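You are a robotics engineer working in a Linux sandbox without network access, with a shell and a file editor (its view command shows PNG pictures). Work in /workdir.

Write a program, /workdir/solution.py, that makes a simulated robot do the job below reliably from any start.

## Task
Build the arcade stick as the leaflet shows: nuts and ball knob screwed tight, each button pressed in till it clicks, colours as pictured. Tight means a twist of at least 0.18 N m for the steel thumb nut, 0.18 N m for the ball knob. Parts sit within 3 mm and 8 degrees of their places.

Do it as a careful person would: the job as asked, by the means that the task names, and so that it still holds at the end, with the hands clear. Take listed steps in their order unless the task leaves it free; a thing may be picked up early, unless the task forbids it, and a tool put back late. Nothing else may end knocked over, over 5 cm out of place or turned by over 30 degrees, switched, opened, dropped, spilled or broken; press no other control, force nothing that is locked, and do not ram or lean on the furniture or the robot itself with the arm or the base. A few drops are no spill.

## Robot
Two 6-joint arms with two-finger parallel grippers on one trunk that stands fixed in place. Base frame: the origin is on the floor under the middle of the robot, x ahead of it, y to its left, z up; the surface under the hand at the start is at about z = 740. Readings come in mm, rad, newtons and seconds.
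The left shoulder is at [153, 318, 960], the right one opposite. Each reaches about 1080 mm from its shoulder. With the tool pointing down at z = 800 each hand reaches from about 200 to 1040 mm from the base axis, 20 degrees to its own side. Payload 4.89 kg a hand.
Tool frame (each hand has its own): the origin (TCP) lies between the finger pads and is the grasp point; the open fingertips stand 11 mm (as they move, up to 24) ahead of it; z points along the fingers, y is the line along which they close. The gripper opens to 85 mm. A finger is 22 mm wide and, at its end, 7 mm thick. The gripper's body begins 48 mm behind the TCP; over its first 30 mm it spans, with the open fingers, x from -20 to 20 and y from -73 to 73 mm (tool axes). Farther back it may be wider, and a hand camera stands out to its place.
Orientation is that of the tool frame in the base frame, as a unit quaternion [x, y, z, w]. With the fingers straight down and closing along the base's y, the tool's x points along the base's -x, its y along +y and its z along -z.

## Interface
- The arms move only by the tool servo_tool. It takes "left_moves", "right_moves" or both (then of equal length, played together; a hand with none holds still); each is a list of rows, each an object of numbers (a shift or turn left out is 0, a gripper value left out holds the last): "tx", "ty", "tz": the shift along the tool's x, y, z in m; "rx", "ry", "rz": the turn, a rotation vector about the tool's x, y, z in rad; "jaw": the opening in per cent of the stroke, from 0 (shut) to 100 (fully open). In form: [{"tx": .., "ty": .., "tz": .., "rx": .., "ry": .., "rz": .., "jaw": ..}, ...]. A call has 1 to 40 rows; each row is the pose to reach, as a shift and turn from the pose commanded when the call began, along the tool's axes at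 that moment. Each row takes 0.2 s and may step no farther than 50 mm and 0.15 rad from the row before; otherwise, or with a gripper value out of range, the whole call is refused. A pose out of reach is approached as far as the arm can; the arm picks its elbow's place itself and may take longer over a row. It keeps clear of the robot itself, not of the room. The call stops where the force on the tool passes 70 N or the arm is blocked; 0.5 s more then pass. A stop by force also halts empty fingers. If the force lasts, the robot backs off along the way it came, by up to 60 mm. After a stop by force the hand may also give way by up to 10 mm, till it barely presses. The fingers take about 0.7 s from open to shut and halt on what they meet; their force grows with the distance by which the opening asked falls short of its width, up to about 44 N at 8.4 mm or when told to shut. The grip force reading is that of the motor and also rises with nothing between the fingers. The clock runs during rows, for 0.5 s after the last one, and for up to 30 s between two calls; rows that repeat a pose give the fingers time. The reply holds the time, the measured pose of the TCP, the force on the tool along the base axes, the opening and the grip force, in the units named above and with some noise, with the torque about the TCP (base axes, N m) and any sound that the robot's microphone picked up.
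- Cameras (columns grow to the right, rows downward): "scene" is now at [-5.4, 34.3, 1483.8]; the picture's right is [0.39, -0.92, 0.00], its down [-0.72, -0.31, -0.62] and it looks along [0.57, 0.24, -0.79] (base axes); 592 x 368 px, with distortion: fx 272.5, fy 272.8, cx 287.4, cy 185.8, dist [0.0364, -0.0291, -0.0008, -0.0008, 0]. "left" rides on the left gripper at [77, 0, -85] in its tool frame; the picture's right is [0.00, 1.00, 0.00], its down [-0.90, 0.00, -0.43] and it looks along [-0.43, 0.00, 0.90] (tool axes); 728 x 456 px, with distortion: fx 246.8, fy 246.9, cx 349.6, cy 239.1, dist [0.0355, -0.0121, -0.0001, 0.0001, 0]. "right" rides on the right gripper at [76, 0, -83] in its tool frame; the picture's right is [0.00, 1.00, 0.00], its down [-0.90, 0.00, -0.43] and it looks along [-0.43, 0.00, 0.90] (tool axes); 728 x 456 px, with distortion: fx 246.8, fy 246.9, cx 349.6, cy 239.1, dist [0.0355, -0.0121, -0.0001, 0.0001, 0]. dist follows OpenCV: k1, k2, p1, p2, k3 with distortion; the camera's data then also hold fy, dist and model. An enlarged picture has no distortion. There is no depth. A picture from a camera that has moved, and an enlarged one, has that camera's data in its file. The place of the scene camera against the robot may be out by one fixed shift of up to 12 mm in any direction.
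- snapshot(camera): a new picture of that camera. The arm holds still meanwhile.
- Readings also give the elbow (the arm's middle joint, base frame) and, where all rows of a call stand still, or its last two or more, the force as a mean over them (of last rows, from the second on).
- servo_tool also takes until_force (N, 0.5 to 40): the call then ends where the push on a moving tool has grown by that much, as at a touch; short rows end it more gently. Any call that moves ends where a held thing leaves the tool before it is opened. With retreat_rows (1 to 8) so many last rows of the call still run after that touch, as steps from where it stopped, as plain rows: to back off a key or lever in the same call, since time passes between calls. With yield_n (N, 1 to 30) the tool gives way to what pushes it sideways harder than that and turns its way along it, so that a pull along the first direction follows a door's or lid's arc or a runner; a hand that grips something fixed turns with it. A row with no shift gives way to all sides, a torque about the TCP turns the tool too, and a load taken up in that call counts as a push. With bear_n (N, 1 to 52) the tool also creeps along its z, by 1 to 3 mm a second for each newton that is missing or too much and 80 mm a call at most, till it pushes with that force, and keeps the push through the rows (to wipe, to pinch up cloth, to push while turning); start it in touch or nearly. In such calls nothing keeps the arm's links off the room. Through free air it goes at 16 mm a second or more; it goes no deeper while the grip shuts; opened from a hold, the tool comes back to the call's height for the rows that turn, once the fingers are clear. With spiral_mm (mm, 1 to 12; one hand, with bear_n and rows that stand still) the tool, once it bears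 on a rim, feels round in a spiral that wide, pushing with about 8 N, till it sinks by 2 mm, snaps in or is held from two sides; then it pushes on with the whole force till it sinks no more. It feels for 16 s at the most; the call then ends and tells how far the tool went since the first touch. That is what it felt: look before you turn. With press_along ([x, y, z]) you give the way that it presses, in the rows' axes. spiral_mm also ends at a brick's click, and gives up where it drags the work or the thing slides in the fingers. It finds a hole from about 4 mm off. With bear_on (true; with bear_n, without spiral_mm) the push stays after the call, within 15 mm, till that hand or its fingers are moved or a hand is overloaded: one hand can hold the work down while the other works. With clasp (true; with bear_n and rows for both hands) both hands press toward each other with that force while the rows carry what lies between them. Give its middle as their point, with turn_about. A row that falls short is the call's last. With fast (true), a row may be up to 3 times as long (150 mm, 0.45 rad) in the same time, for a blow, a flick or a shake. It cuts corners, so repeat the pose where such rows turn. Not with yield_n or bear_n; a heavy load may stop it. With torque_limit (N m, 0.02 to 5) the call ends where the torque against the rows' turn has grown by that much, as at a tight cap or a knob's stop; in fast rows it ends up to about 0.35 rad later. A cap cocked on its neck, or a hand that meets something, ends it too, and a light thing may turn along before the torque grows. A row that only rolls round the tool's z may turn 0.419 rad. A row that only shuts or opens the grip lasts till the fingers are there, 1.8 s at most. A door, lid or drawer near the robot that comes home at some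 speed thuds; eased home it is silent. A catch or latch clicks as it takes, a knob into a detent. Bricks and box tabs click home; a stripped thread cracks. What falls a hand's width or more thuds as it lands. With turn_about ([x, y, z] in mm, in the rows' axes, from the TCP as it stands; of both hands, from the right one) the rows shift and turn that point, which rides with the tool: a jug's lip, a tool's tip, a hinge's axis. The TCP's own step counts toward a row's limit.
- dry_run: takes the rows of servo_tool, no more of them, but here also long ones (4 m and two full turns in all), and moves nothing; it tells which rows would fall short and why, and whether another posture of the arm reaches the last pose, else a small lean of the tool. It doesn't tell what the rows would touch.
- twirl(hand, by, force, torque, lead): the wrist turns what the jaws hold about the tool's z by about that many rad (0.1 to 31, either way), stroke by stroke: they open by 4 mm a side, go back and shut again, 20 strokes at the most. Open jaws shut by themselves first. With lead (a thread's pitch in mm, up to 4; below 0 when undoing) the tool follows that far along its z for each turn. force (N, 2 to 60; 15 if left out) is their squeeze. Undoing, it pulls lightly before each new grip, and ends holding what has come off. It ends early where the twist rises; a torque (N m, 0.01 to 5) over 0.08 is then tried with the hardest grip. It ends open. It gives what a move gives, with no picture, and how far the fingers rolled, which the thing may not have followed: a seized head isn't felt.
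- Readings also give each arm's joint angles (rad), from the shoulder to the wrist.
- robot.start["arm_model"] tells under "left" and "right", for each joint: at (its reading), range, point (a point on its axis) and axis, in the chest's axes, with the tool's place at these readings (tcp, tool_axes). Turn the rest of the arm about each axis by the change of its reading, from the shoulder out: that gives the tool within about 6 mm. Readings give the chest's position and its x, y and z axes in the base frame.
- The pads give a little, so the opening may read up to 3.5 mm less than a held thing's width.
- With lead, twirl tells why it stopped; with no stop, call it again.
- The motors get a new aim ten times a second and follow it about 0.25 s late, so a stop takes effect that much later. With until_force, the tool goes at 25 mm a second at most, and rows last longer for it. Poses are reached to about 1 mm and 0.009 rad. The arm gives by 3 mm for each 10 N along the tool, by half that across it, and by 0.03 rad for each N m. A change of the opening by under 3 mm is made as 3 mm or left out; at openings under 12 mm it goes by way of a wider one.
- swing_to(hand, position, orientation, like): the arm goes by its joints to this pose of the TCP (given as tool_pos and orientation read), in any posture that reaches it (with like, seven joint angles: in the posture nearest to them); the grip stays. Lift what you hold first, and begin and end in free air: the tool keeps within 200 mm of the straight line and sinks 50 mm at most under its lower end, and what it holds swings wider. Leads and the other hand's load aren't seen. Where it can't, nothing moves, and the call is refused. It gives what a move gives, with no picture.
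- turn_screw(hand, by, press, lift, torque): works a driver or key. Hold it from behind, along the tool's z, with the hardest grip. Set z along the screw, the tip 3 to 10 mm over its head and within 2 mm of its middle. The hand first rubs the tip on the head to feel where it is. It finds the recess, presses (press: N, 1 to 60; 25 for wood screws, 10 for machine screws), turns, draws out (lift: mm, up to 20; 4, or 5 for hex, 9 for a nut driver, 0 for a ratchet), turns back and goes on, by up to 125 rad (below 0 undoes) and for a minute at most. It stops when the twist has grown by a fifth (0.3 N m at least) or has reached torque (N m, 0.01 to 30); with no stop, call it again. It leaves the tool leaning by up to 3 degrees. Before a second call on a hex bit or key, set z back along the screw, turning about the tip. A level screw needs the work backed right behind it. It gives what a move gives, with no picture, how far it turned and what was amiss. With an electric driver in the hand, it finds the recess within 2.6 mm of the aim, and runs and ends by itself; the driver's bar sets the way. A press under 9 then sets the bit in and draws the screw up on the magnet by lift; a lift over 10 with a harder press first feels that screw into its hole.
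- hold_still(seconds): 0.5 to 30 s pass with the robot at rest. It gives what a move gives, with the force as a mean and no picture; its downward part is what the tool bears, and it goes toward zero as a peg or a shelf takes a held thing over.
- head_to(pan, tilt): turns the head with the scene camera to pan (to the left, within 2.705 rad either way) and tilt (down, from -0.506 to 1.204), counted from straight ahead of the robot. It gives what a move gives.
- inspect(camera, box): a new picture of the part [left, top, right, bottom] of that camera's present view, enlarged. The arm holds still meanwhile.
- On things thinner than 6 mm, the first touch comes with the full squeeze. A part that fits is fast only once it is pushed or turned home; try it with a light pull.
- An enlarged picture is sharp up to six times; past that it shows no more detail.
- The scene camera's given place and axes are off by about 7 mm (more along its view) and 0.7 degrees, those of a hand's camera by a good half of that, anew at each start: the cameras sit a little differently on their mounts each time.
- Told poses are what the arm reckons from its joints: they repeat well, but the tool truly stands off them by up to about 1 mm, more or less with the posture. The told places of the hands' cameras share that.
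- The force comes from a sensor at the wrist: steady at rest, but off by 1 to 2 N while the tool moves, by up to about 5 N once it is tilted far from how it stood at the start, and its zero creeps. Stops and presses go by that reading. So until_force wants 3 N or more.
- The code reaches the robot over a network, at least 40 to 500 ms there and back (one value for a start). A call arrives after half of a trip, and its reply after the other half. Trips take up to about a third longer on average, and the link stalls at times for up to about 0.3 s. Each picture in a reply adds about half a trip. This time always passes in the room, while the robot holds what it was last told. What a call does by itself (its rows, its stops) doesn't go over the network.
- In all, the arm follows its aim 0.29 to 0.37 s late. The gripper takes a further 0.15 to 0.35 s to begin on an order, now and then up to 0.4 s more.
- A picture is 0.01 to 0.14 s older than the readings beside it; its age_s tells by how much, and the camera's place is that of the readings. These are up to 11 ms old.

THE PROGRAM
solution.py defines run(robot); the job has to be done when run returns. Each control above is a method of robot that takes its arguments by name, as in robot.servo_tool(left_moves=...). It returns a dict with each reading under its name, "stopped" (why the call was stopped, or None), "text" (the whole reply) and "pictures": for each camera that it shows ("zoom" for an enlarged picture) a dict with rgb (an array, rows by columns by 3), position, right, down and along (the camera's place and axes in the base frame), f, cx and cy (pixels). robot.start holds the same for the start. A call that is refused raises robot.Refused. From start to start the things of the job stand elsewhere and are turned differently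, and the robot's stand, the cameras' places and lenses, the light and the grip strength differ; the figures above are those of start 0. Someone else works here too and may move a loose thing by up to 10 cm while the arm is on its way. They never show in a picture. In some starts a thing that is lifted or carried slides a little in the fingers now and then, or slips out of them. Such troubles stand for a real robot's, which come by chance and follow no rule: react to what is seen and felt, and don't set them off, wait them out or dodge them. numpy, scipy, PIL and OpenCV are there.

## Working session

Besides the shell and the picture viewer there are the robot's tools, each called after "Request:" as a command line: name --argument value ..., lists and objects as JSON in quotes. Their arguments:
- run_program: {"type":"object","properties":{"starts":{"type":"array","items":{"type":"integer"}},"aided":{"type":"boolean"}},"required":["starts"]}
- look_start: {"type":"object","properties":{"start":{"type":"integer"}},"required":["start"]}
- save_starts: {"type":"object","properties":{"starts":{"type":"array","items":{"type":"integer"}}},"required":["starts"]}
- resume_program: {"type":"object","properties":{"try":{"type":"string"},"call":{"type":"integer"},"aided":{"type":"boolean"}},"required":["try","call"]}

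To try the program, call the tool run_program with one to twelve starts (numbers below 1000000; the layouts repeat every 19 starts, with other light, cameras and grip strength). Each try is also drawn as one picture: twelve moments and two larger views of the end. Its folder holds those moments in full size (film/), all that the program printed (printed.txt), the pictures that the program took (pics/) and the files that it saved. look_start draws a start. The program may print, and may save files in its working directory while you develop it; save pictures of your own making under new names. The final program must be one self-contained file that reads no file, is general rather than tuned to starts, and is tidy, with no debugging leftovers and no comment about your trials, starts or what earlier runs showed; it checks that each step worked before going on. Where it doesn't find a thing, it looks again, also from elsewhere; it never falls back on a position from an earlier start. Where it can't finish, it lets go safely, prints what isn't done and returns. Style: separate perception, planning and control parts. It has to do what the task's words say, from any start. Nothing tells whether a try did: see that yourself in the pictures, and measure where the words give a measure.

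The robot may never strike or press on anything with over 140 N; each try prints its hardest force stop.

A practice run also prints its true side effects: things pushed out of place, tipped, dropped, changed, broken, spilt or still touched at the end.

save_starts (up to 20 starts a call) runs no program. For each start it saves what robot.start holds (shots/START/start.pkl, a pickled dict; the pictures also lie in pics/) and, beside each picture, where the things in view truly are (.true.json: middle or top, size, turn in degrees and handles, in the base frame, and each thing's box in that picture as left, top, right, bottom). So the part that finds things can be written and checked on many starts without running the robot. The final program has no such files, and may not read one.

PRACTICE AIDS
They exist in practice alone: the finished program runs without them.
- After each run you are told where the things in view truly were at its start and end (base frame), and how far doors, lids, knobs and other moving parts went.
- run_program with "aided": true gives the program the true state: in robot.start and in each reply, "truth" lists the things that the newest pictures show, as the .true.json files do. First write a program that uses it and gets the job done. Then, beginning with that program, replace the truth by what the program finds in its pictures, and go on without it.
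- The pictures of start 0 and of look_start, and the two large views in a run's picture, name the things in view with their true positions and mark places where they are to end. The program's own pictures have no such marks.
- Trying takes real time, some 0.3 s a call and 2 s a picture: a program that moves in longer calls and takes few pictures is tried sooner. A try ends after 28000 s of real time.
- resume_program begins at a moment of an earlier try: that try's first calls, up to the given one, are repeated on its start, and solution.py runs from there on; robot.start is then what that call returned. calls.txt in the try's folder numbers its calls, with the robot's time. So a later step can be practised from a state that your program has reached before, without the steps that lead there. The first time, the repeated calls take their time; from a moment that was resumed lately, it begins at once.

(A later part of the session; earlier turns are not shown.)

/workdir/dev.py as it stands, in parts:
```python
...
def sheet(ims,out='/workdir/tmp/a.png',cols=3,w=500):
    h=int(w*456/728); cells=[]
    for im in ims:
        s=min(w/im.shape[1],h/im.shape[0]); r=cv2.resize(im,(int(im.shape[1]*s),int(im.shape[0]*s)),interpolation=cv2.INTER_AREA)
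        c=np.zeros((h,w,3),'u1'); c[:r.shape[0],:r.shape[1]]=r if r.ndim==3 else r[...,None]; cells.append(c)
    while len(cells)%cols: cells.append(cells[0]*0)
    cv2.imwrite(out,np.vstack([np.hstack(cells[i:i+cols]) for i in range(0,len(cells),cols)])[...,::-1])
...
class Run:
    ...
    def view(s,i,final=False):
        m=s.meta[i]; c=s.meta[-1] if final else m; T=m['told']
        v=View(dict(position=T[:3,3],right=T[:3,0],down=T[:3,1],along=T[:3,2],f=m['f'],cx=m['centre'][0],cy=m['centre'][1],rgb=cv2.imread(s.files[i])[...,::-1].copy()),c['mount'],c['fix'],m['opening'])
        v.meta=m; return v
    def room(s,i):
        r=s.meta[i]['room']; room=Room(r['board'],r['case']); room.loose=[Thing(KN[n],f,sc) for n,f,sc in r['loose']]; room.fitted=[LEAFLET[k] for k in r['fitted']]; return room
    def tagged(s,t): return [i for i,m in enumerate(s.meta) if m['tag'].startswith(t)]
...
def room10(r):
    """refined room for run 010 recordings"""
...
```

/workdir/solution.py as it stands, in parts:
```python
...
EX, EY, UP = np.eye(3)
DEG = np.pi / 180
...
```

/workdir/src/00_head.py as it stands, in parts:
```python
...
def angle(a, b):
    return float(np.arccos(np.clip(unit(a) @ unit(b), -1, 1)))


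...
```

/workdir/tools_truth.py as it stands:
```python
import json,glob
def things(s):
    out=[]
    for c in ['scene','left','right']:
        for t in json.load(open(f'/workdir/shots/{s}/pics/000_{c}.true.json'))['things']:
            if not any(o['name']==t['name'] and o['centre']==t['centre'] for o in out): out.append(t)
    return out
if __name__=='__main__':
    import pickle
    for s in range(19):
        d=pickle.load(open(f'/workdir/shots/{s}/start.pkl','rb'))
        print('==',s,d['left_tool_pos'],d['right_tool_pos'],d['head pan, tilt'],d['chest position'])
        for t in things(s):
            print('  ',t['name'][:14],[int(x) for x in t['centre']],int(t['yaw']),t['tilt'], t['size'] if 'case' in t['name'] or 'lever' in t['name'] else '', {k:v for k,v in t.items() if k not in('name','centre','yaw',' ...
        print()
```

```bash
cd /workdir && cat src/40_arm.py src/50_job.py devsrc/record.py devsrc/collect.py dev.py fake.py tmp/g1.py
```

```text
# ======================================================================================================================
# Control: moving one arm and taking pictures with its camera
# ======================================================================================================================

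STROKE = 85.0


class Arm:
    """One arm, with its latest readings."""

    def __init__(self, robot, side):
        self.robot, self.side = robot, side
        self.note(robot.start)
        picture = robot.start["pictures"][side]
        self.mount, self.fix = inverse(self.tool) @ told_camera(picture), np.eye(4)
        self.focal, self.centre = float(picture["f"]), np.array([picture["cx"], picture["cy"]], float)
        self.picture_size = np.array(picture["rgb"].shape[1::-1])

    def note(self, reply):
        read = lambda name: np.array(reply[f"{self.side}_{name}"], float)
        self.tool = pose(read("tool_pos"), Rotation.from_quat(read("orientation")).as_matrix())
        self.opening, self.force, self.torque = float(read("grip_width")), read("wrist_force"), read("ft_torque")
        self.twist, self.stopped, self.text = float(read("joint angles")[6]), reply["stopped"], reply["text"]

    def servo(self, rows, **options):
        """Plays rows, and tells whether all of them ran."""
        self.note(self.robot.servo_tool(**{f"{self.side}_moves": rows}, **options))
        return not self.stopped

    def follow(self, poses, opening=None, **options):
        """Moves the tool through closely spaced poses, and tells whether it got to the end."""
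        while len(poses):
            rows = []
            for goal in poses[:40]:
                step = inverse(self.tool) @ goal
                if rows and norm(rotvec_of(step)) > 2.0:
                    break
                rows.append(dict(zip(("tx", "ty", "tz", "rx", "ry", "rz"), map(float, [*step[:3, 3] / 1000, *rotvec_of(step)]))))
            if opening is not None:
                rows[0]["jaw"] = 100 * opening / STROKE
            if not self.servo(rows, **options):
                return False
            poses = poses[len(rows):]
            if len(poses):
                poses = leg(self.tool, poses[0]) + list(poses[1:])
        return True

    def is_at(self, goal, tolerance):
        step = inverse(self.tool) @ goal
        return norm(step[:3, 3]) < tolerance and norm(rotvec_of(step)) < 0.006 + tolerance / 200

    def move(self, goal, tolerance=3.0, opening=None):
        """A straight move through free air, repeated for what is left till the tool is there."""
        for _ in range(3):
            if not self.follow(leg(self.tool, goal), opening):
                raise Trouble(self.stopped)
            if self.is_at(goal, tolerance):
                return
        if not self.is_at(goal, max(tolerance, 2.0)):
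            raise Trouble("the hand did not get where it was sent")

    def feel(self, goal, force, step=4.0, **options):
        """A slow straight move that ends at a touch. Tells how far from the goal it ended."""
        self.follow(leg(self.tool, goal, step=step), until_force=force, **options)
        return float(norm(goal[:3, 3] - self.tool[:3, 3]))

    def set_opening(self, opening):
        self.servo([{"jaw": 100 * float(np.clip(opening, 0, STROKE)) / STROKE}])

    def roll(self, radians, **options):
        count = int(np.ceil(abs(radians) / 0.41))
        return count == 0 or self.servo([{"rz": float(radians * (i + 1) / count)} for i in range(count)], **options)

    def picture(self, centre, half_height):
        """An undistorted picture of that part of the camera's view."""
        half = np.minimum(max(half_height, self.picture_size[1] / 12) * self.picture_size / self.picture_size[1], self.picture_size / 2)
        centre = np.clip(centre, half, self.picture_size - half)
        box = [int(round(edge)) for edge in (*(centre - half), *(centre + half))]
        return View(self.robot.inspect(camera=self.side, box=box)["pictures"]["zoom"], self.mount, self.fix, self.opening)

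    def whole_view(self):
        return self.picture(self.picture_size / 2, self.picture_size[1] / 2)

    def wide_view(self):
        """All that the camera sees above the fingers."""
        half_height = (self.centre[1] + 20) / 2
        return self.picture(np.array([self.centre[0], half_height]), half_height)

    def close_view(self, point, radius):
        local = apply(inverse(self.tool @ self.mount @ self.fix), point)
        return self.picture(self.centre + self.focal * local[:2] / local[2], self.focal * radius / local[2])


# ======================================================================================================================
# The job
# ======================================================================================================================

class Builder:
    """Builds the stick with the left arm; the right one keeps out of the way."""

    OPEN = 60.0

    def __init__(self, robot):
        self.robot, self.arm = robot, Arm(robot, "left")
        self.kinematics = Kinematics(robot.start["arm_model"]["left"], np.array(robot.start["chest position"]))
        self.room = self.planner = None
        self.load = None

    # ---- getting about

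    def travel(self, goal, opening=None, tolerance=3.0):
        """Goes to a pose in free air, around what is in the way."""
        widest = self.arm.opening if opening is None else max(opening, self.arm.opening)
        if not self.arm.follow(self.planner.route(self.arm.tool, goal, widest, self.load), opening):
            raise Trouble(self.arm.stopped)
        if not self.arm.is_at(goal, tolerance):
            self.arm.move(goal, tolerance)

    def look(self, target, distance, sight=UP, yaw=None):
        self.travel(self.planner.viewpoint(self.arm.tool, target, distance, sight, yaw), self.OPEN, 10)
        return self.arm.wide_view()

    # ---- getting to know the table

    def park_other_arm(self):
        other = Arm(self.robot, "right")
        shoulder = np.array(self.robot.start["arm_model"]["right"]["point"][0]) + self.robot.start["chest position"]
        other.move(pose(shoulder + [340, -90, 150], other.tool[:3, :3]), 10)

    def overview(self):
        """Finds the board and the case from high above."""
        start = self.arm.tool
        for shift, pitch in (((0, 0), 20), ((0, -120), 20), ((-60, 60), 30), ((40, -200), 10)):
            self.arm.move(pose([*start[:2, 3] + shift, 1220], tool_axes(0, -EY * pitch * DEG)), 10, STROKE)
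            view = self.arm.whole_view()
            board, case = find_board(view), find_case(view)
            if board is not None and case is not None:
                self.room = Room(board, case)
                self.planner = Planner(self.kinematics, self.room)
                return
        raise Trouble("the case and the board were not found")

    def calibrate_camera(self):
        """Measures where the camera sits on the hand, by looking at the panel from several sides."""
        views, mounts, centre = [], [], self.room.case[:3, 3]
        for yaw, tilt, distance in ((-110, 25, 220), (-60, 0, 280), (-20, 35, 200), (30, 0, 190), (70, 30, 240), (130, 10, 220)):
            views.append(self.look(centre, distance, heading(yaw * DEG + np.pi, tilt * DEG), yaw * DEG))
            mounts.append(inverse(self.arm.tool) @ views[-1].told)
        self.arm.mount = pose(np.mean(mounts, 0)[:3, 3], Rotation.from_matrix(np.array(mounts)[:, :3, :3]).mean().as_matrix())
        self.arm.fix, self.room.case = calibrate(views, self.room.case)

    def sweep(self, low, high, sight=UP):
        """Yields pictures that together show this stretch of the table, given from the middle of the board."""
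        x, y = np.meshgrid(np.arange(low[0], high[0] + 1, 20), np.arange(low[1], high[1] + 1, 20))
        cells = apply(self.room.board, np.stack([x.ravel(), y.ravel(), 0 * x.ravel()], 1))
        cells[:, 2] = self.room.ground(cells) + 12
        cells = cells[(CASE.distance(apply(inverse(self.room.case), cells)) > 12) & (self.room.leaflet_distance(cells) > 8)]
        while len(cells):
            patch = cells[(abs(cells - cells[0]) < (210, 290, 50)).all(1)]
            target = patch[np.argmin(norm(patch - patch.mean(0)))]
            done = norm(cells - target) < 50
            try:
                view = self.look(target, 310, sight, yaw=0)
            except Trouble:
                cells = cells[~done]
                continue
            steep = unit(view.eye - cells)[:, 2] > 0.7
            cells = cells[~(done | steep & view.shows(cells, 40) & ~self.room.hides(cells, view.eye))]
            yield view



# ---------------- development recorder ----------------
import pickle, time, traceback
np.set_printoptions(precision=1, suppress=True, linewidth=170)
REC = dict(views=[], calls=[], tag='', truth=None, clock=0, room=None, notes=[])
class Spy:
    def __init__(s, robot): s._r = robot; s.start = robot.start; s.Refused = robot.Refused; REC['truth'] = robot.start.get('truth')
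    def __getattr__(s, name):
        def call(**kw):
            r = getattr(s._r, name)(**kw)
            if r.get('truth') is not None: REC['truth'] = r['truth']
            REC['clock'] = r.get('clock', REC['clock'])
            REC['calls'].append((name, kw, {k: v for k, v in r.items() if k not in ('pictures', 'truth')}))
            return r
        return call
_picture = Arm.picture
def picture(self, *a):
    v = _picture(self, *a); v.index = len(REC['views'])
    room = REC['room']() if REC['room'] else None
    REC['views'].append(dict(tag=REC['tag'], told=v.told, tool=self.tool, mount=self.mount, fix=self.fix, f=v.f, centre=v.centre, opening=v.opening,
        truth=REC['truth'], clock=REC['clock'], call=len(REC['calls']), caller=[f.name for f in traceback.extract_stack()[-7:-1]],
        room=None if room is None else dict(board=room.board, case=room.case, loose=[(t.kind.name, t.frame, t.score) for t in room.loose],
                                            fitted=[LEAFLET.index(p) for p in room.fitted])))
    return v
Arm.picture = picture
def dump():
    pickle.dump({k: v for k, v in REC.items() if k != 'room'}, open('rec.pkl', 'wb'))
def say(*a):
    print('[%d s, call %d, pic %d]' % (REC['clock'], len(REC['calls']), len(REC['views'])), *a)
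def run(robot):
    try: collect(Spy(robot))
    except Exception: traceback.print_exc()
    finally: dump()
def collect(robot):
    b = Builder(robot); REC['room'] = lambda: b.room
    w = [t for t in robot.start['truth'] if 'washer' in t['name']][0]['centre']
    global find_board
    find_board = lambda view: level([w[0] + 20, w[1] - 275, 752])
    b.park_other_arm(); REC['tag'] = 'overview'; b.overview()
    REC['tag'] = 'calib'; b.calibrate_camera(); say('fix', b.arm.fix[:3, 3], rotvec_of(b.arm.fix) * 1000, 'case', b.room.case[:3, 3])
    REC['tag'] = 'leaflet'; p = apply(b.room.board, [200, 0, 120]); b.look(p, 330, heading(np.pi, 0.9), 0)
    seen = []; REC['tag'] = 'survey'; n = 0
    for v in b.sweep((-200, -500), (200, 480)):
        n += 1
        for t in REC['truth']:
            if 'case' not in t['name'] and not any(norm(np.subtract(t['centre'], o['centre'])) < 5 for o in seen): seen.append(t)
    say(n, 'views', len(seen), 'parts')
    seen.sort(key=lambda t: -t['centre'][1])
    for t in seen:
        c = np.array(t['centre'], float); REC['tag'] = 'look %s %s' % (t['name'], t['centre'])
        try:
            b.look(c, 200); b.arm.close_view(c, 80 if 'lever' in t['name'] else 40)
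            if t['tilt'] or 'ball' in t['name'] or 'lever' in t['name']:
                for a in (0.5, 2.6):
                    b.look(c, 200, heading(a + np.pi / 2, 0.6)); b.arm.close_view(c, 80 if 'lever' in t['name'] else 40)
        except Trouble as e: say(t['name'], e)
    say('done')
import glob,pickle,sys,time
import numpy as np
np.set_printoptions(precision=2,suppress=True,linewidth=170)
for _f in sorted(glob.glob('/workdir/src/*.py')): exec(compile(open(_f).read(),_f,'exec'))
def overlay(view,items,crop=None):
    im=(255*(view.rgb/255.)**0.7).astype('u1').copy()
    for shape,frame in items:
        P,_=visible_outline(shape,frame,view)
        for q in view.project(P): cv2.circle(im,tuple(int(round(x*4)) for x in q),5,(255,0,255),-1,cv2.LINE_AA,2)
    return im
def sheet(ims,out='/workdir/tmp/a.png',cols=3,w=500):
    h=int(w*456/728); cells=[]
    for im in ims:
        s=min(w/im.shape[1],h/im.shape[0]); r=cv2.resize(im,(int(im.shape[1]*s),int(im.shape[0]*s)),interpolation=cv2.INTER_AREA)
        c=np.zeros((h,w,3),'u1'); c[:r.shape[0],:r.shape[1]]=r if r.ndim==3 else r[...,None]; cells.append(c)
    while len(cells)%cols: cells.append(cells[0]*0)
    cv2.imwrite(out,np.vstack([np.hstack(cells[i:i+cols]) for i in range(0,len(cells),cols)])[...,::-1])
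def label(im,text,at=(4,20),s=0.6):
    cv2.putText(im,text,(int(at[0]),int(at[1])),0,s,(0,0,0),3); cv2.putText(im,text,(int(at[0]),int(at[1])),0,s,(255,255,0),1); return im
def undistorted(p):
    K=np.array([[p['f'],0,p['cx']],[0,p['fy'],p['cy']],[0,0,1]]); q=dict(p); q['rgb']=cv2.undistort(p['rgb'],K,np.array(p['dist'])); return q
KN={'lever unit':LEVER,'shaft sleeve':SLEEVE,'dust washer':WASHER,'steel thumb nut':NUT,'ball knob':BALL,'small white button':WHITE,'blue arcade button':BLUE,'red arcade button':RED,'yellow arcade button':YELLOW,'green arcade button':GREEN}
KN.update({k.name:k for k in KINDS})
class Run:
    def __init__(s,name):
        s.name=name; s.rec=pickle.load(open(f'/workdir/runs/{name}/rec.pkl','rb')); s.meta=s.rec['views']
        s.files=sorted(glob.glob(f'/workdir/runs/{name}/pics/*_zoom.png'),key=lambda f:int(f.split('/')[-1].split('_')[0]))[-len(s.meta):]
    def view(s,i,final=False):
        m=s.meta[i]; c=s.meta[-1] if final else m; T=m['told']
        v=View(dict(position=T[:3,3],right=T[:3,0],down=T[:3,1],along=T[:3,2],f=m['f'],cx=m['centre'][0],cy=m['centre'][1],rgb=cv2.imread(s.files[i])[...,::-1].copy()),c['mount'],c['fix'],m['opening'])
        v.meta=m; return v
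    def room(s,i):
        r=s.meta[i]['room']; room=Room(r['board'],r['case']); room.loose=[Thing(KN[n],f,sc) for n,f,sc in r['loose']]; room.fitted=[LEAFLET[k] for k in r['fitted']]; return room
    def tagged(s,t): return [i for i,m in enumerate(s.meta) if m['tag'].startswith(t)]
R10=[f'010_start{s}' for s in (0,2,5,7,8,10,11,12,13,15,16,17)]

def room10(r):
    """refined room for run 010 recordings"""
    import os
    f=f'/workdir/tmp/room_{r.name}.pkl'
    if not os.path.exists(f):
        case=r.meta[-1]['room']['case']; V=[r.view(i,True) for i in range(7)]
        for w in V: w.screens=[(case,CASE.box-[[0,0,15],[0,0,1]])]
        b=refine_board(V,r.meta[-1]['room']['board']); l=find_leaflet([V[0],r.view(7,True)],Room(b,case).leaflet); print(r.name,Room(b,case).on_board(l[:3,3]),yaw_of(l)/DEG)
        pickle.dump((b,case,l),open(f,'wb'))
    b,case,l=pickle.load(open(f,'rb')); room=Room(b,case); room.leaflet=l; room.leaflet_doubt=np.array([2.,2.]); return room
"""kinematic stand-in for the robot, to catch plain errors before a real try"""
import pickle,numpy as np
from scipy.spatial.transform import Rotation as Rot
class Fake:
    class Refused(Exception): pass
    def __init__(s,start):
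        s.start=pickle.load(open(f'/workdir/shots/{start}/start.pkl','rb')); s.r={k:v for k,v in s.start.items() if k!='pictures'}; s.t=0; s.n=0
        from tools_truth import things
        s.start['truth']=s.r['truth']=things(start)
        p=s.start['pictures']['left']; R=Rot.from_quat(s.r['left_orientation']).as_matrix()
        s.cp=R.T@(p['position']-s.r['left_tool_pos']); s.cR=R.T@np.stack([p['right'],p['down'],p['along']],1)
    def servo_tool(s,**kw):
        for side in('left','right'):
            rows=kw.get(side+'_moves')
            if not rows: continue
            assert 1<=len(rows)<=40
            a=np.array([[r.get(k,0) for k in('tx','ty','tz','rx','ry','rz')] for r in rows]); d=np.diff(np.vstack([np.zeros(6),a]),axis=0)
            assert np.linalg.norm(d[:,:3],axis=1).max()<=0.05,d
            if abs(a[:,:5]).max()>0: assert np.linalg.norm(d[:,3:],axis=1).max()<=0.15,np.linalg.norm(d[:,3:],axis=1)
            R=Rot.from_quat(s.r[side+'_orientation']); s.r[side+'_tool_pos']=list(s.r[side+'_tool_pos']+R.apply(a[-1,:3]*1000)); s.r[side+'_orientation']=list((R*Rot.from_rotvec(a[-1,3:])).as_quat())
            for r in rows:
                if 'jaw' in r: s.r[side+'_grip_width']=r['jaw']*.85
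            s.t+=0.2*len(rows)+1
        s.r['clock']=s.t; s.n+=1
        return dict(s.r)
    def inspect(s,camera,box):
        R=Rot.from_quat(s.r['left_orientation']).as_matrix(); p=s.start['pictures']['left']; k=728/(box[2]-box[0]); A=R@s.cR
        assert 0<=box[0]<box[2]<=728 and 0<=box[1]<box[3]<=456,box
        return dict(stopped=None,text='',pictures=dict(zoom=dict(rgb=np.zeros((455,728,3),'u1'),position=s.r['left_tool_pos']+R@s.cp,right=A[:,0],down=A[:,1],along=A[:,2],f=p['f']*k,cx=(p['cx']-box[0])*k,cy=(p['cy']-box[1])*k)))
import os,sys; os.environ['OPENBLAS_NUM_THREADS']='1'; sys.path.insert(0,'/workdir')
from dev import *
from multiprocessing import Pool
cv2.setNumThreads(1)
def job(n):
    r=Run(n); room=room10(r); f=f'tmp/map_{n}.pkl'; out=[]
    if not os.path.exists(f) or 'redo' in sys.argv:
        for i in r.tagged('survey')+r.tagged('look'):
            if r.meta[i]['f']>600: continue
            v=r.view(i); v.screens=[room.screen()]; room.loose=Finder(v,room).revised(room.loose)
            if i==r.tagged('survey')[-1]: out.append('  survey: '+' '.join(f'{k.name[:5]}{sum(t.kind is k for t in room.loose)}' for k in KINDS+(UNKNOWN,)))
        pickle.dump([(t.kind.name,t.frame,t.score,t.trust) for t in room.loose],open(f,'wb'))
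    KN['something']=UNKNOWN
    room.loose=[Thing(KN[k],fr,s,0,tr) for k,fr,s,tr in pickle.load(open(f,'rb'))]
    out.append('  final:  '+' '.join(f'{k.name[:5]}{sum(t.kind is k for t in room.loose)}' for k in KINDS+(UNKNOWN,)))
    st=pickle.load(open(f'shots/{n[9:]}/start.pkl','rb')); P=Planner(Kinematics(st['arm_model']['left'],np.array(st['chest position'])),room)
    tool=pose([550,400,950],tool_axes(0))
    for place in LEAFLET:
        C=sorted([t for t in room.loose if t.kind is place.kind],key=lambda t:-t.trust)
        if not C: out.append(f'  no {place.kind.name}'); continue
        t=C[0]; t0=time.time()
        try:
            g=P.pick(tool,t,place); s=''
            if g.put_tilt is None: seat=P.seat(g.tool,held(t,g.tool),g.hold,place); rise=(inverse(room.case)@seat@held(t,g.tool).frame)[2,3]-place.z; s=f'rise {rise:.1f}'
            else: seat=P.put_down(g.tool,held(t,g.tool),g.hold,g.put_tilt,t); s=f'put {g.put_tilt} lean {angle(seat[:3,2],-UP)/DEG:.0f} at {seat[:2,3].round()}'
            if g.put_tilt is not None or g.cost>1.2 or 'all' in sys.argv: out.append(f'  {t.kind.name} {t.middle.round()} tilt {t.tilt/DEG:.0f}: w{g.hold.width:.0f} open+{g.opening-g.hold.width:.0f} cost {g.cost:.1f} lean {angle(g.tool[:3,2],-UP)/DEG:.0f} {s} {time.time()-t0:.1f}s')
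        except Trouble as e: out.append(f'  FAIL {t.kind.name} {t.middle.round()} tilt {t.tilt/DEG:.0f} {e}')
        room.loose.remove(t); room.fitted.append(place)
    return n+'\n'+'\n'.join(out)
with Pool(2) as p: print('\n'.join(p.map(job,['010_start'+a for a in sys.argv[1:] if a.isdigit()] or R10,1)))
```

```bash
cd /workdir && ls exp runs && for r in runs/00[3-9]*; do echo == $r; grep -i -h "twirl\|heard\|stopped\|twist" $r/printed.txt | cut -c1-330 | head -8; done; python3 tools_truth.py 2>/dev/null | head -30
```

```text
exp:
base.py
base2.py
e1.py
e2.py
e3.py
e4.py
m0.py
m1.py
m2.py

runs:
002_start0
003_start2
003_start8
004_start0
005_start15
005_start2
005_start7
005_start8
006_start2
007_start2
008_start2
009_start2
010_start0
010_start10
010_start11
010_start12
010_start13
010_start15
010_start16
010_start17
010_start2
010_start5
010_start7
010_start8
== runs/003_start2
== runs/003_start8
== runs/004_start0
nut [668.91 919.92 871.79] [625.3 847.  929.1] stopped in row 3 (left hand): the arm was blocked; the commanded pose is now the measured one
sleeve [723.91 847.92 879.79] [703.7 803.7 927.8] stopped in row 3 (left hand): the arm was blocked (forearm on something outside); the commanded pose is now the measured one
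== runs/005_start15
== runs/005_start2
== runs/005_start7
== runs/005_start8
== runs/006_start2
== runs/007_start2
== runs/008_start2
lever down t 27.4 p [605.3 485.5 822.3] F [ 0.2  0.9 -1.5] T [ 0.02  0.01 -0.01] w 54.0 ff 22.3 stop stopped in row 12 (left hand): the force on the tool changed by as much as was asked; the commanded pose now lies on the row's line, as far along as the tool got ["stopped in row 12 (left hand): the force on the tool changed by a
nut down t 53.8 p [561.3 485.9 841.2] F [0.1 0.3 0.3] T [-0.02 -0.02  0.02] w 25.2 ff 16.1 stop stopped in row 12 (left hand): the force on the tool changed by as much as was asked; the commanded pose now lies on the row's line, as far along as the tool got ["stopped in row 12 (left hand): the force on the tool changed by as muc
twirl t 73.7 p [559.3 486.2 840.9] F [ 0.  -0.1  0.2] T [ 0.    0.01 -0.01] w 38.0 ff 0.0 stop None ['fingers rolled: 3.002', 'strokes: 3']
twirl t 116.0 p [559.7 485.7 839.4] F [ 0.3  0.1 -0.2] T [-0.04  0.06  0.01] w 38.0 ff 0.1 stop None ['fingers rolled: 10.001', 'strokes: 4']
twirl t 181.8 p [560.4 485.6 836.9] F [-0.1  0.3 -0.1] T [-0.06  0.    0.02] w 38.0 ff 0.0 stop None ['fingers rolled: 16.406', 'strokes: 6']
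twirl t 231.5 p [559.9 486.2 836. ] F [ 0.   0.1 -0.2] T [-0.03  0.01  0.  ] w 38.4 ff 0.1 stop the twist at the wrist rose to the torque asked for ['fingers rolled: 8.43', 'strokes: 5', 'stopped: the twist at the wrist rose to the torque asked for']
== runs/009_start2
nut down t 48.2 p [560.4 486.2 842. ] F [-0.1  0.3  1. ] T [-0.05  0.    0.01] w 25.6 ff 21.1 stop stopped in row 12 (left hand): the force []
stroke 3.35 t 140.5 p [560.1 485.6 836.2] F [0.2 0.3 0.3] T [-0.01  0.01 -0.07] w 25.2 ff 17.0 stop stopped in row 10 (left hand): the torqu []
washer down t 215.3 p [606.9 485.4 828.6] F [0.1 0.2 0.8] T [-0.04 -0.02  0.03] w 40.0 ff 18.3 stop stopped in row 21 (left hand): the force []
ball down t 237.8 p [606.6 486.3 871.8] F [0.  0.1 0.3] T [-0.05  0.    0.03] w 34.4 ff 17.5 stop stopped in row 9 (left hand): the force  []
stroke 3.14 t 332.2 p [606.5 486.  866.4] F [0.2 0.2 0.6] T [-0.02  0.03 -0.01] w 33.6 ff 20.5 stop stopped in row 10 (left hand): the torqu []
button down t 377.9 p [676.6 356.7 839.2] F [ 0.2  0.2 -0.1] T [-0.05  0.02  0.02] w 27.2 ff 18.2 stop stopped in row 6 (left hand): the force  []
touch t 390.6 p [677.3 356.2 836.2] F [0.3 0.1 1.3] T [-0.04  0.05  0.02] w 0.0 ff 36.4 stop stopped in row 16 (left hand): the force []
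 press t 411.1 p [677.4 356.3 834.9] F [-5.3 -1.  32. ] T [-0.02  0.18  0.04] w 0.0 ff 37.2 stop None ['heard: snap']
== 0 [483.8, 627.3, 1021.3] [560.9, -1.5, 1050.2] [0.401, 0.906] [0.1, 0.2, 960.0]
   arcade stick c [464, 452, 780] 12 3 [300.0, 192.0, 66.0] ;   lever unit [450, 671, 776] 89 0 [54.0, 120.0, 72.0] ;   shaft sleeve [747, 717, 767] 20 0  ;   dust washer [607, 669, 765] -90 0  ;   steel thumb nu [692, 789, 759] -143 0  ;   steel thumb nu [519, 619, 759] 94 0  ;   ball knob [730, 534, 768] 36 0  ;   blue arcade bu [646, 35, 766] 79 0  ;   red arcade but [615, -30, 754] -8 0  ;   yellow arcade  [633, 186, 766] 159 0  ;   green arcade b [568, 195, 766] 117 0  ;   green arcade b [519, -42, 754] -141 0  ;   yellow arcade  [714, 115, 766] -11 0  ;   red arcade but [707, 50, 766] 140 0  ;   blue arcade bu [458, 58, 756] -54 84  ;   small white bu [484, 196, 766] -96 0  ;
== 1 [583.1, 468.3, 1083.2] [560.3, -23.3, 1049.6] [0.34, 0.845] [-0.1, -0.0, 960.1]
   arcade stick c [574, 374, 782] 23 2 [300.0, 192.0, 66.0] ;   lever unit [774, 690, 788] -60 0 [54.0, 120.0, 72.0] ;   shaft sleeve [544, 571, 767] -97 0  ;   dust washer [671, 619, 765] -90 0  ;   steel thumb nu [555, 664, 759] -51 0  ;   steel thumb nu [510, 614, 747] 69 0  ;   ball knob [662, 788, 756] -155 0  ;   blue arcade bu [614, 120, 766] 167 0  ;   red arcade but [834, -80, 754] 60 0  ;   yellow arcade  [787, 168, 766] -59 0  ;   green arcade b [506, -60, 754] -95 0  ;   green arcade b [788, 247, 766] 42 0  ;   yellow arcade  [590, -87, 754] 86 0  ;   red arcade but [681, 157, 766] -47 0  ;   blue arcade bu [509, 6, 756] -77 84  ;   small white bu [834, 69, 766] -110 0  ;
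== 2 [480.3, 505.6, 1019.1] [554.7, 77.5, 1040.0] [0.485, 0.881] [0.1, -0.0, 959.9]
   arcade stick c [611, 394, 785] -90 0 [300.0, 192.0, 66.0] ;   lever unit [753, 716, 788] 4 0 [54.0, 120.0, 72.0] ;   shaft sleeve [633, 804, 755] 82 0  ;   dust washer [621, 669, 765] -90 0  ;   steel thumb nu [480, 533, 752] -57 55  ;   steel thumb nu [583, 773, 759] -99 0  ;   ball knob [498, 729, 768] 37 0  ;   blue arcade bu [594, 69, 766] 165 0  ;   red arcade but [451, 319, 754] -10 0  ;   yellow arcade  [740, -40, 754] 6 0  ;   green arcade b [519, 104, 766] -119 0  ;   green arcade b [731, 516, 766] -159 0  ;   yellow arcade  [468, 121, 754] -17 0  ;   red arcade but [528, 213, 766] -88 0  ;   blue arcade bu [474, -17, 754] 129 0  ;   small white bu [586, 180, 766] -95 0  ;
== 3 [445.5, 588.2, 1045.9] [560.6, 2.7, 1019.2] [0.363, 0.829] [-0.0, 0.1, 960.3]
   arcade stick c [571, 387, 782] 9 2 [300.0, 192.0, 66.0] ;   lever unit [745, 657, 788] -156 0 [54.0, 120.0, 72.0] ;   shaft sleeve [527, 603, 755] -116 0  ;   dust washer [671, 669, 765] -90 0  ;   steel thumb nu [745, 822, 747] 113 0  ;   steel thumb nu [525, 702, 747] -145 0  ;   ball knob [618, 543, 768] -99 0  ;   blue arcade bu [711, 97, 766] -104 0  ;   red arcade but [593, 65, 766] 173 0  ;   yellow arcade  [869, 108, 754] 55 0  ;   green arcade b [660, -37, 754] 155 0  ;   green arcade b [776, 161, 766] 106 0  ;   yellow arcade  [526, 219, 754] -108 0  ;   red arcade but [816, -56, 754] -19 0  ;   blue arcade bu [776, 57, 766] 24 0  ;   small white bu [794, 489, 766] 84 0  ;
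== 4 [461.3, 481.0, 1100.9] [473.1, 31.6, 1097.4] [0.559, 0.876] [-0.0, 0.1, 959.9]
   arcade stick c [561, 494, 785] -90 0 [300.0, 192.0, 66.0] ;   lever unit [631, 699, 788] -90 0 [54.0, 120.0, 72.0] ;   shaft sleeve [397, 737, 755] -7 0  ;   dust washer [571, 769, 765] -90 0  ;   steel thumb nu [493, 787, 759] 103 0  ;   steel thumb nu [411, 516, 747] -128 0  ;   ball knob [688, 568, 768] 66 0  ;   blue arcade bu [714, 142, 766] 5 0  ;   red arcade but [418, 453, 754] -87 0  ;   yellow arcade  [444, 325, 766] -169 0  ;   green arcade b [733, 210, 766] 140 0  ;   green arcade b [425, 251, 754] -62 0  ;   yellow arcade  [602, 270, 766] -45 0  ;   red arcade but [492, 243, 766] -168 0  ;   blue arcade bu [421, 86, 754] 84 0  ;   small white bu [472, 153, 766] 116 0  ;
== 5 [510.6, 575.1, 1011.7] [560.7, 4.7, 1072.9] [0.333, 0.918] [0.1, -0.0, 959.9]
   arcade stick c [459, 297, 782] -97 3 [300.0, 192.0, 66.0] ;   lever unit [631, 499, 788] -90 0 [54.0, 120.0, 72.0] ;   shaft sleeve [656, 725, 755] -55 0  ;   dust washer [571, 569, 765] -90 0  ;   steel thumb nu [541, 708, 747] 112 0  ;   steel thumb nu [670, 576, 759] 59 0  ;   ball knob [715, 714, 756] -129 0  ;   blue arcade bu [396, -87, 754] 94 0  ;   red arcade but [474, 22, 766] 147 0  ;   yellow arcade  [648, 37, 766] -153 0  ;   green arcade b [457, 99, 766] -111 0  ;   green arcade b [717, 47, 766] 121 0  ;   yellow arcade  [643, -22, 766] -87 0  ;   red arcade but [634, 102, 766] -23 0  ;   blue arcade bu [589, -142, 754] -14 0  ;   small white bu [558, 24, 766] -93 0  ;
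== 6 [463.7, 415.3, 1074.2] [472.5, 41.6, 1078.0] [0.358, 0.817] [0.2, -0.0, 959.9]
   arcade stick c [579, 401, 780] 163 3 [300.0, 192.0, 66.0] ;   lever unit [823, 394, 788] 9 0 [54.0, 120.0, 72.0] ;   shaft sleeve [665, 585, 767] -79 0  ;   dust washer [721, 669, 765] -90 0  ;   steel thumb nu [835, 723, 759] -114 0  ;   steel thumb nu [656, 623, 759] -82 0  ;   ball knob [716, 827, 756] -24 0  ;   blue arcade bu [851, 80, 766] 28 0  ;   red arcade but [662, 63, 766] 77 0  ;   yellow arcade  [567, 164, 756] -98 84  ;   green arcade b [823, 201, 766] -101 0  ;   green arcade b [629, 159, 766] -67 0  ;   yellow arcade  [789, -44, 754] -14 0  ;   red arcade but [678, -4, 766] 92 0  ;   blue arcade bu [751, 75, 766] 97 0  ;   small white bu [575, 40, 753] 78 84  ;
== 7 [447.4, 427.1, 1104.6] [472.4, -42.4, 1116.9] [0.48, 0.867] [-0.1, 0.0, 960.1]
   arcade stick c [611, 394, 785] -90 0 [300.0, 192.0, 66.0] ;   lever unit [765, 684, 788] 167 0 [54.0, 120.0, 72.0] ;   shaft sleeve [638, 727, 767] 96 0  ;   dust washer [621, 669, 765] -90 0  ;   steel thumb nu [738, 476, 759] -65 0  ;   steel thumb nu [470, 539, 747] -51 0  ;   ball knob [469, 722, 756] -157 0  ;   blue arcade bu [789, 101, 766] -111 0  ;   red arcade but [431, 69, 754] 4 180  ;   yellow arcade  [700, 30, 766] -70 0  ;   green arcade b [674, 191, 766] -33 0  ;   green arcade b [595, 57, 766] -116 0  ;   yellow arcade  [515, 205, 766] 142 0  ;   red arcade but [456, 132, 754] -24 0  ;   blue arcade bu [496, -40, 756] 0 84  ;   small white bu [769, 3, 766] -21 0  ;
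== 8 [548.2, 496.7, 1033.4] [550.3, -101.9, 1103.2] [0.328, 0.77] [-0.0, 0.1, 959.9]
   arcade stick c [761, 344, 785] -90 0 [300.0, 192.0, 66.0] ;   lever unit [930, 604, 788] -95 0 [54.0, 120.0, 72.0] ;   shaft sleeve [889, 761, 755] 75 0  ;   dust washer [771, 619, 765] -90 0  ;   steel thumb nu [873, 728, 759] -117 0  ;   steel thumb nu [898, 419, 759] 125 0  ;   ball knob [777, 806, 756] -74 142  ;   blue arcade bu [617, 91, 754] -119 0  ;   red arcade but [910, 45, 766] 151 0  ;   yellow arcade  [671, 122, 766] -176 0  ;   green arcade b [867, -37, 766] -80 0  ;   green arcade b [612, 331, 756] -88 84  ;   yellow arcade  [748, -79, 754] -61 0  ;   red arcade but [698, 170, 766] -91 0  ;   blue arcade bu [616, 261, 759] -112 45  ;   small white bu [781, 179, 766] 175 0  ;
== 9 [459.0, 501.6, 1061.9] [560.7, 5.9, 1031.5] [0.473, 0.803] [-0.1, -0.0, 960.1]
   arcade stick c [711, 394, 785] -90 0 [300.0, 192.0, 66.0] ;   lever unit [564, 371, 776] 8 0 [54.0, 120.0, 72.0] ;   shaft sleeve [634, 630, 767] -119 0  ;   dust washer [721, 669, 765] -90 0  ;   steel thumb nu [876, 736, 759] -95 0  ;   steel thumb nu [554, 712, 747] 92 0  ;   ball knob [826, 700, 768] -2 0  ;   blue arcade bu [568, 185, 754] -29 0  ;   red arcade but [569, -3, 756] 57 84  ;   yellow arcade  [554, 52, 754] -19 0  ;   green arcade b [757, -27, 754] -3 0  ;   green arcade b [841, 310, 766] -15 0  ;   yellow arcade  [618, 115, 766] 2 0  ;   red arcade but [817, 33, 766] 60 0  ;   blue arcade bu [907, 39, 754] -24 0  ;   small white bu [727, 122, 766] 120 0  ;
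== 10 [499.0, 534.9, 1088.6] [473.8, -21.6, 1110.6] [0.358, 0.82] [-0.0, 0.0, 960.0]
   arcade stick c [625, 457, 782] -48 3 [300.0, 192.0, 66.0] ;   lever unit [807, 895, 776] -105 0 [54.0, 120.0, 72.0] ;   shaft sleeve [918, 746, 767] 38 0  ;   dust washer [771, 719, 765] -90 0  ;   steel thumb nu [894, 601, 759] 175 0  ;   steel thumb nu [926, 837, 759] 169 0  ;   ball knob [594, 667, 756] 98 0  ;   blue arcade bu [616, 139, 759] -148 45  ;   red arcade but [942, 27, 754] -78 0  ;   yellow arcade  [626, 65, 754] -59 0  ;   green arcade b [887, 329, 766] 60 0  ;   green arcade b [678, 241, 766] 61 0  ;   yellow arcade  [749, 206, 766] 21 0  ;   red arcade but [613, 240, 754] 44 0  ;   blue arcade bu [893, 389, 766] -57 0  ;   small white bu [933, 194, 766] 44 0  ;
== 11 [496.8, 576.7, 1023.9] [560.6, 14.0, 1060.7] [0.506, 0.848] [-0.1, -0.1, 960.0]
   arcade stick c [661, 444, 785] -90 0 [300.0, 192.0, 66.0] ;   lever unit [555, 713, 788] 101 0 [54.0, 120.0, 72.0] ;   shaft sleeve [732, 810, 767] -19 0  ;   dust washer [671, 719, 765] -90 0  ;   steel thumb nu [515, 640, 747] -43 0  ;   steel thumb nu [566, 804, 759] -61 0  ;   ball knob [590, 898, 756] -48 163  ;   blue arcade bu [858, 95, 754] -51 0  ;   red arcade but [746, 177, 766] 101 0  ;   yellow arcade  [745, 5, 754] -173 0  ;   green arcade b [524, 278, 754] 98 0  ;   green arcade b [522, 389, 759] 127 24  ;   yellow arcade  [509, 132, 756] 80 84  ;   red arcade but [675, 98, 766] -90 0  ;   blue arcade bu [621, 240, 766] 49 0  ;   small white bu [685, 204, 766] 165 0  ;
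== 12 [575.3, 458.3, 1026.6] [557.1, -64.5, 1054.3] [0.353, 0.815] [-0.1, 0.1, 960.0]
   arcade stick c [649, 345, 781] 29 3 [300.0, 192.0, 66.0] ;   lever unit [902, 776, 776] -167 0 [54.0, 120.0, 72.0] ;   shaft sleeve [843, 634, 767] 1 0  ;   dust washer [771, 619, 765] -90 0  ;   steel thumb nu [680, 560, 759] -22 0  ;   steel thumb nu [898, 519, 759] -127 0  ;   ball knob [642, 571, 768] -109 0  ;   blue arcade bu [802, -73, 754] 84 0  ;   red arcade but [601, 136, 754] 38 0  ;   yellow arcade  [700, 27, 766] 146 0  ;   green arcade b [839, 6, 766] -166 0  ;   green arcade b [958, 26, 754] 95 0  ;   yellow arcade  [890, 279, 766] -19 0  ;   red arcade but [784, 146, 766] -55 0  ;   blue arcade bu [619, -2, 756] 125 84  ;   small white bu [696, 159, 766] -169 0  ;
== 13 [420.2, 553.0, 1069.9] [560.4, -8.8, 1032.2] [0.435, 0.819] [0.1, 0.1, 960.0]
   arcade stick c [711, 344, 785] -90 0 [300.0, 192.0, 66.0] ;   lever unit [617, 646, 788] 179 0 [54.0, 120.0, 72.0] ;   shaft sleeve [815, 683, 767] -71 0  ;   dust washer [721, 619, 765] -90 0  ;   steel thumb nu [813, 640, 759] 114 0  ;   steel thumb nu [752, 754, 752] 34 54  ;   ball knob [864, 585, 768] -92 0  ;   blue arcade bu [815, -2, 766] -174 0  ;   red arcade but [568, 304, 754] -103 0  ;   yellow arcade  [836, 285, 766] 83 0  ;   green arcade b [597, -97, 754] -170 0  ;   green arcade b [600, 27, 766] -180 0  ;   yellow arcade  [843, 403, 766] -147 0  ;   red arcade but [876, 33, 766] 92 0  ;   blue arcade bu [687, -88, 754] -47 0  ;   small white bu [847, 95, 766] 154 0  ;
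== 14 [525.9, 526.7, 1055.8] [558.5, -54.6, 1077.2] [0.225, 0.922] [-0.2, -0.1, 960.0]
   arcade stick c [509, 312, 782] -32 3 [300.0, 192.0, 66.0] ;   lever unit [681, 499, 788] -90 0 [54.0, 120.0, 72.0] ;   shaft sleeve [669, 684, 767] 51 0  ;   dust washer [621, 569, 765] -90 0  ;   steel thumb nu [780, 651, 759] 123 0  ;   steel thumb nu [748, 576, 759] 13 0  ;   ball knob [377, 520, 756] -167 0  ;   blue arcade bu [459, -12, 756] -66 84  ;   red arcade but [649, -156, 754] 162 0  ;   yellow arcade  [466, -78, 754] -107 0  ;   green arcade b [459, 93, 756] -103 84  ;   green arcade b [653, 67, 766] 75 0  ;   yellow arcade  [821, -53, 754] 81 0  ;   red arcade but [627, -82, 766] 137 0  ;   blue arcade bu [788, -102, 766] -161 0  ;   small white bu [728, 363, 766] 178 0  ;
```

```bash
cd /workdir && python3 tmp/g1.py 7 2 all; tail -n 70 exp/$(ls -t exp | grep -v pyc | head -1)
```

```text
010_start7
  final:  lever1 thumb2 shaft2 dust 1 ball 1 white3 blue 2 red b2 yello2 green2 somet0
  lever unit [765. 683. 781.] tilt 0: w10 open+16 cost 0.2 lean 0 rise 0.0 0.1s
  FAIL thumb nut [739. 475. 759.] tilt 0 the thumb nut lies where the fingers cannot take it
  thumb nut [470. 538. 747.] tilt 0: w26 open+16 cost 0.2 lean 0 rise 0.0 0.4s
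  shaft sleeve [638. 727. 767.] tilt 0: w15 open+16 cost 0.2 lean 0 rise 0.0 0.3s
  dust washer [621. 669. 765.] tilt 0: w40 open+16 cost 0.2 lean 0 rise 6.0 0.5s
  ball knob [469. 722. 755.] tilt 0: w35 open+16 cost 0.2 lean 0 rise -0.0 0.3s
  white button [769.   2. 767.] tilt 0: w27 open+16 cost 0.2 lean 0 rise 9.0 0.3s
  white button [708. -58. 755.] tilt 0: w27 open+16 cost 0.3 lean 0 rise 9.0 0.4s
  white button [744. 265. 767.] tilt 0: w27 open+16 cost 0.1 lean 0 rise 9.0 0.4s
  blue button [789. 100. 766.] tilt 0: w33 open+16 cost 0.2 lean 0 rise 9.0 0.4s
  red button [430.  67. 754.] tilt 180: w29 open+16 cost 2.2 lean 45 put 84 lean 51 at [578. 653.] 1.6s
  yellow button [700.  29. 766.] tilt 0: w33 open+16 cost 0.2 lean 0 rise 9.0 0.4s
  green button [593.  56. 766.] tilt 0: w33 open+16 cost 0.2 lean 0 rise 9.0 0.4s
  green button [674. 189. 766.] tilt 0: w33 open+16 cost 0.2 lean 0 rise 9.0 0.4s
  yellow button [515. 205. 766.] tilt 0: w33 open+16 cost 0.2 lean 0 rise 9.0 0.4s
  red button [455. 129. 754.] tilt 0: w33 open+16 cost 0.2 lean 0 rise 12.0 0.4s
  blue button [495. -40. 755.] tilt 84: w33 open+16 cost 1.9 lean 39 put 0 lean 45 at [440. -36.] 0.5s
010_start2
  final:  lever1 thumb2 shaft1 dust 1 ball 1 white3 blue 2 red b2 yello2 green2 somet0
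  lever unit [753. 715. 782.] tilt 0: w10 open+16 cost 0.2 lean 0 rise 0.0 0.1s
  thumb nut [583. 772. 759.] tilt 0: w26 open+16 cost 0.2 lean 0 rise -0.0 0.3s
  thumb nut [480. 531. 752.] tilt 56: w26 open+12 cost 2.1 lean 26 put 0 lean 30 at [388. 759.] 1.4s
  shaft sleeve [634. 802. 755.] tilt 0: w15 open+16 cost 0.8 lean 0 rise -0.0 0.3s
  dust washer [621. 669. 765.] tilt 0: w40 open+16 cost 0.2 lean 0 rise 6.0 0.5s
  ball knob [498. 726. 767.] tilt 0: w35 open+16 cost 0.2 lean 0 rise -0.0 0.2s
  white button [664.  -3. 767.] tilt 0: w27 open+16 cost 0.2 lean 0 rise 9.0 0.3s
  white button [586. 179. 766.] tilt 0: w27 open+16 cost 0.1 lean 0 rise 9.0 0.4s
  white button [538.  12. 767.] tilt 0: w27 open+16 cost 0.2 lean 0 rise 9.0 0.3s
  blue button [594.  69. 767.] tilt 0: w33 open+16 cost 0.2 lean 0 rise 9.0 0.4s
  red button [528. 213. 767.] tilt 0: w33 open+16 cost 0.2 lean 0 rise 9.0 0.4s
  yellow button [468. 121. 755.] tilt 0: w33 open+16 cost 0.2 lean 0 rise 9.0 0.4s
  green button [519. 104. 767.] tilt 0: w33 open+16 cost 0.2 lean 0 rise 9.0 0.4s
  green button [731. 516. 767.] tilt 0: w33 open+16 cost 0.1 lean 0 rise 9.0 0.5s
  yellow button [740. -41. 755.] tilt 0: w33 open+16 cost 0.3 lean 0 rise 9.0 0.4s
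  red button [451. 319. 755.] tilt 0: w33 open+16 cost 0.1 lean 0 rise 12.0 0.4s
  blue button [474. -17. 755.] tilt 0: w33 open+16 cost 0.3 lean 0 rise 9.0 0.4s
def roll(L,a,step=0.41,**kw):
    n=int(np.ceil(abs(a)/step)); return L.servo([{'rz':a*(i+1)/n} for i in range(n)],**kw)
def strokes(L,S,w,n,name):
    for i in range(n):
        L.jaw(w+8); q=L.q[6]; roll(L,q-2.4 if False else -(2.4-q)); 
        L.move([S[0],S[1],L.p[2]-(0.75 if i else 0.3)]); L.jaw(w-3); q=L.q[6]
        roll(L,4.8,torque_limit=0.15); L.show('stroke %.2f'%(q-L.q[6]))
        if L.r['stopped']: break
    L.jaw(w+8); roll(L,-1.5); L.jaw(w-4)
    for i in range(10):
        L.servo([{'rz':0.05}]*3); print('  slow q %.3f'%L.q[6],L.T,L.F,L.r['text'].count('sound'))
        if abs(L.T[2])>0.45: break
    L.jaw(w+10); truth(L,S+[0,0,15],name,40)
def run(robot):
    L=Arm(robot,'left'); Rr=Arm(robot,'right')
    Rr.move([400,-500,1100])
    pick(L,[753.4,715.7],54,777.5,94)
    S=apply(CASE,[-92,-5,0]); R=ori(-0.1); zt=801.2+fingertip(54)
    goto(L,[S[0],S[1],900],R); goto(L,[S[0],S[1],zt+34],R); down(L,33,8,3); L.jaw(66); L.move([S[0],S[1],920])
    pick(L,[583.2,772.6],26,758,0)
    S=apply(CASE,[-92,-5-46,0]); R=ori(0)
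    goto(L,[S[0],S[1],880],R); goto(L,[S[0],S[1],852],R); down(L,13,4,1); L.show('nut down')
    roll(L,1.5); L.show('roll'); print(L.q)
    strokes(L,S,26,9,'nut'); L.move([S[0],S[1],920]); L.move(L.p,ori(0))
    pick(L,[633.3,803.6],14.5,758,0); S=apply(CASE,[-92,-5,0]); R=ori(-90+170)
    goto(L,[S[0],S[1],910],R); goto(L,[S[0],S[1],846+42+3],R); down(L,40,4,2); L.show('sleeve down'); L.jaw(26); L.move([S[0],S[1],920]); truth(L,S+[0,0,15],'sleeve',40)
    pick(L,[621.2,668.8],40,761.5,0); R=ori(0)
    goto(L,[S[0],S[1],910],R); goto(L,[S[0],S[1],846+20+3],R); down(L,42,4,2); L.show('washer down'); L.jaw(48); L.move([S[0],S[1],920]); truth(L,S+[0,0,15],'washer',40)
    pick(L,[498.2,728.8],35,759,0)
    goto(L,[S[0],S[1],910],R); goto(L,[S[0],S[1],846+30+3],R); down(L,14,4,1); L.show('ball down'); L.zoom(S+[0,0,45],40)
    roll(L,1.5); L.show('roll')
    strokes(L,S,35,9,'ball'); L.move([S[0],S[1],930]); L.move(L.p,ori(0))
    for C,w,uv,off,name in (([586.2,179.8,752],27,[37,66],0,'white'),([519.3,103.8,752],33,[119,10],1.2,'green')):
        pick(L,C,w,C[2]+16.5,0); S=apply(CASE,uv+[0]); R=ori(90); h=16.5+fingertip(w)
        goto(L,[S[0]+off,S[1],900],R); goto(L,[S[0]+off,S[1],801.2+h+3],R); down(L,19,5,2); L.show('button down'); still(L); print('foot',L.p[2]-h-801.2)
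        L.jaw(w+6); L.move([S[0],S[1],880]); truth(L,S,name,40); L.jaw(0); goto(L,[S[0],S[1],801.2+24.2+24],R)
        down(L,16,4,1); L.show('touch')
        for i in range(16):
            L.servo([{'tz':0.001}]*2); L.show(' press')
            if L.F[2]>48: break
        L.move([S[0],S[1],880]); L.jaw(60); truth(L,S,name,40)
    save()
```

```bash
cd /workdir && cat > tmp/q1.py <<'E'
import sys; sys.path.insert(0,'/workdir')
from dev import *
r=Run('010_start7'); room=room10(r)
for k,fr,s,tr in pickle.load(open('tmp/map_010_start7.pkl','rb')): print(k,fr[:3,3],round(angle(fr[:3,2],UP)/DEG),round(s,2),round(tr,2))
print(room.leaflet, room.case)
ims=[]
for i in r.tagged('look steel thumb nut [738')+r.tagged('look steel thumb nut [737'):
    ims.append(r.view(i).rgb)
sheet(ims,cols=2,w=700)
E
python3 tmp/q1.py
```

```text
yellow button [515.24 205.34 751.98] 0 0.79 0.74
white button [743.71 264.88 752.  ] 0 0.76 0.7
shaft sleeve [745.09 484.59 758.37] 62 0.67 0.36
lever unit [765.46 683.22 751.43] 0 0.76 0.8
shaft sleeve [637.95 726.82 752.05] 0 0.92 0.96
dust washer [620.96 668.8  763.96] 0 0.93 0.95
ball knob [469.38 721.61 739.93] 0 0.91 0.84
thumb nut [470.37 538.34 739.96] 0 0.69 0.71
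thumb nut [738.84 475.31 752.03] 0 0.74 0.76
blue button [788.64 100.22 752.  ] 0 0.9 0.92
green button [673.74 189.28 751.89] 0 0.82 0.82
white button [708.14 -57.66 740.11] 0 0.84 0.84
yellow button [699.69  28.74 751.94] 0 0.83 0.84
white button [768.75   2.16 752.08] 0 0.91 0.93
red button [430.03  67.   768.86] 180 0.92 0.83
green button [593.02  55.85 751.91] 0 0.83 0.83
blue button [494.85 -26.02 753.8 ] 84 0.74 0.7
red button [454.78 129.23 739.92] 0 0.81 0.77
[[  1.     0.01  -0.   808.37]
 [ -0.01   1.    -0.   368.23]
 [  0.     0.     1.   744.66]
 [  0.     0.     0.     1.  ]] [[  0.     1.    -0.   611.26]
 [ -1.     0.     0.   393.36]
 [  0.     0.     1.   801.58]
 [  0.     0.     0.     1.  ]]
```

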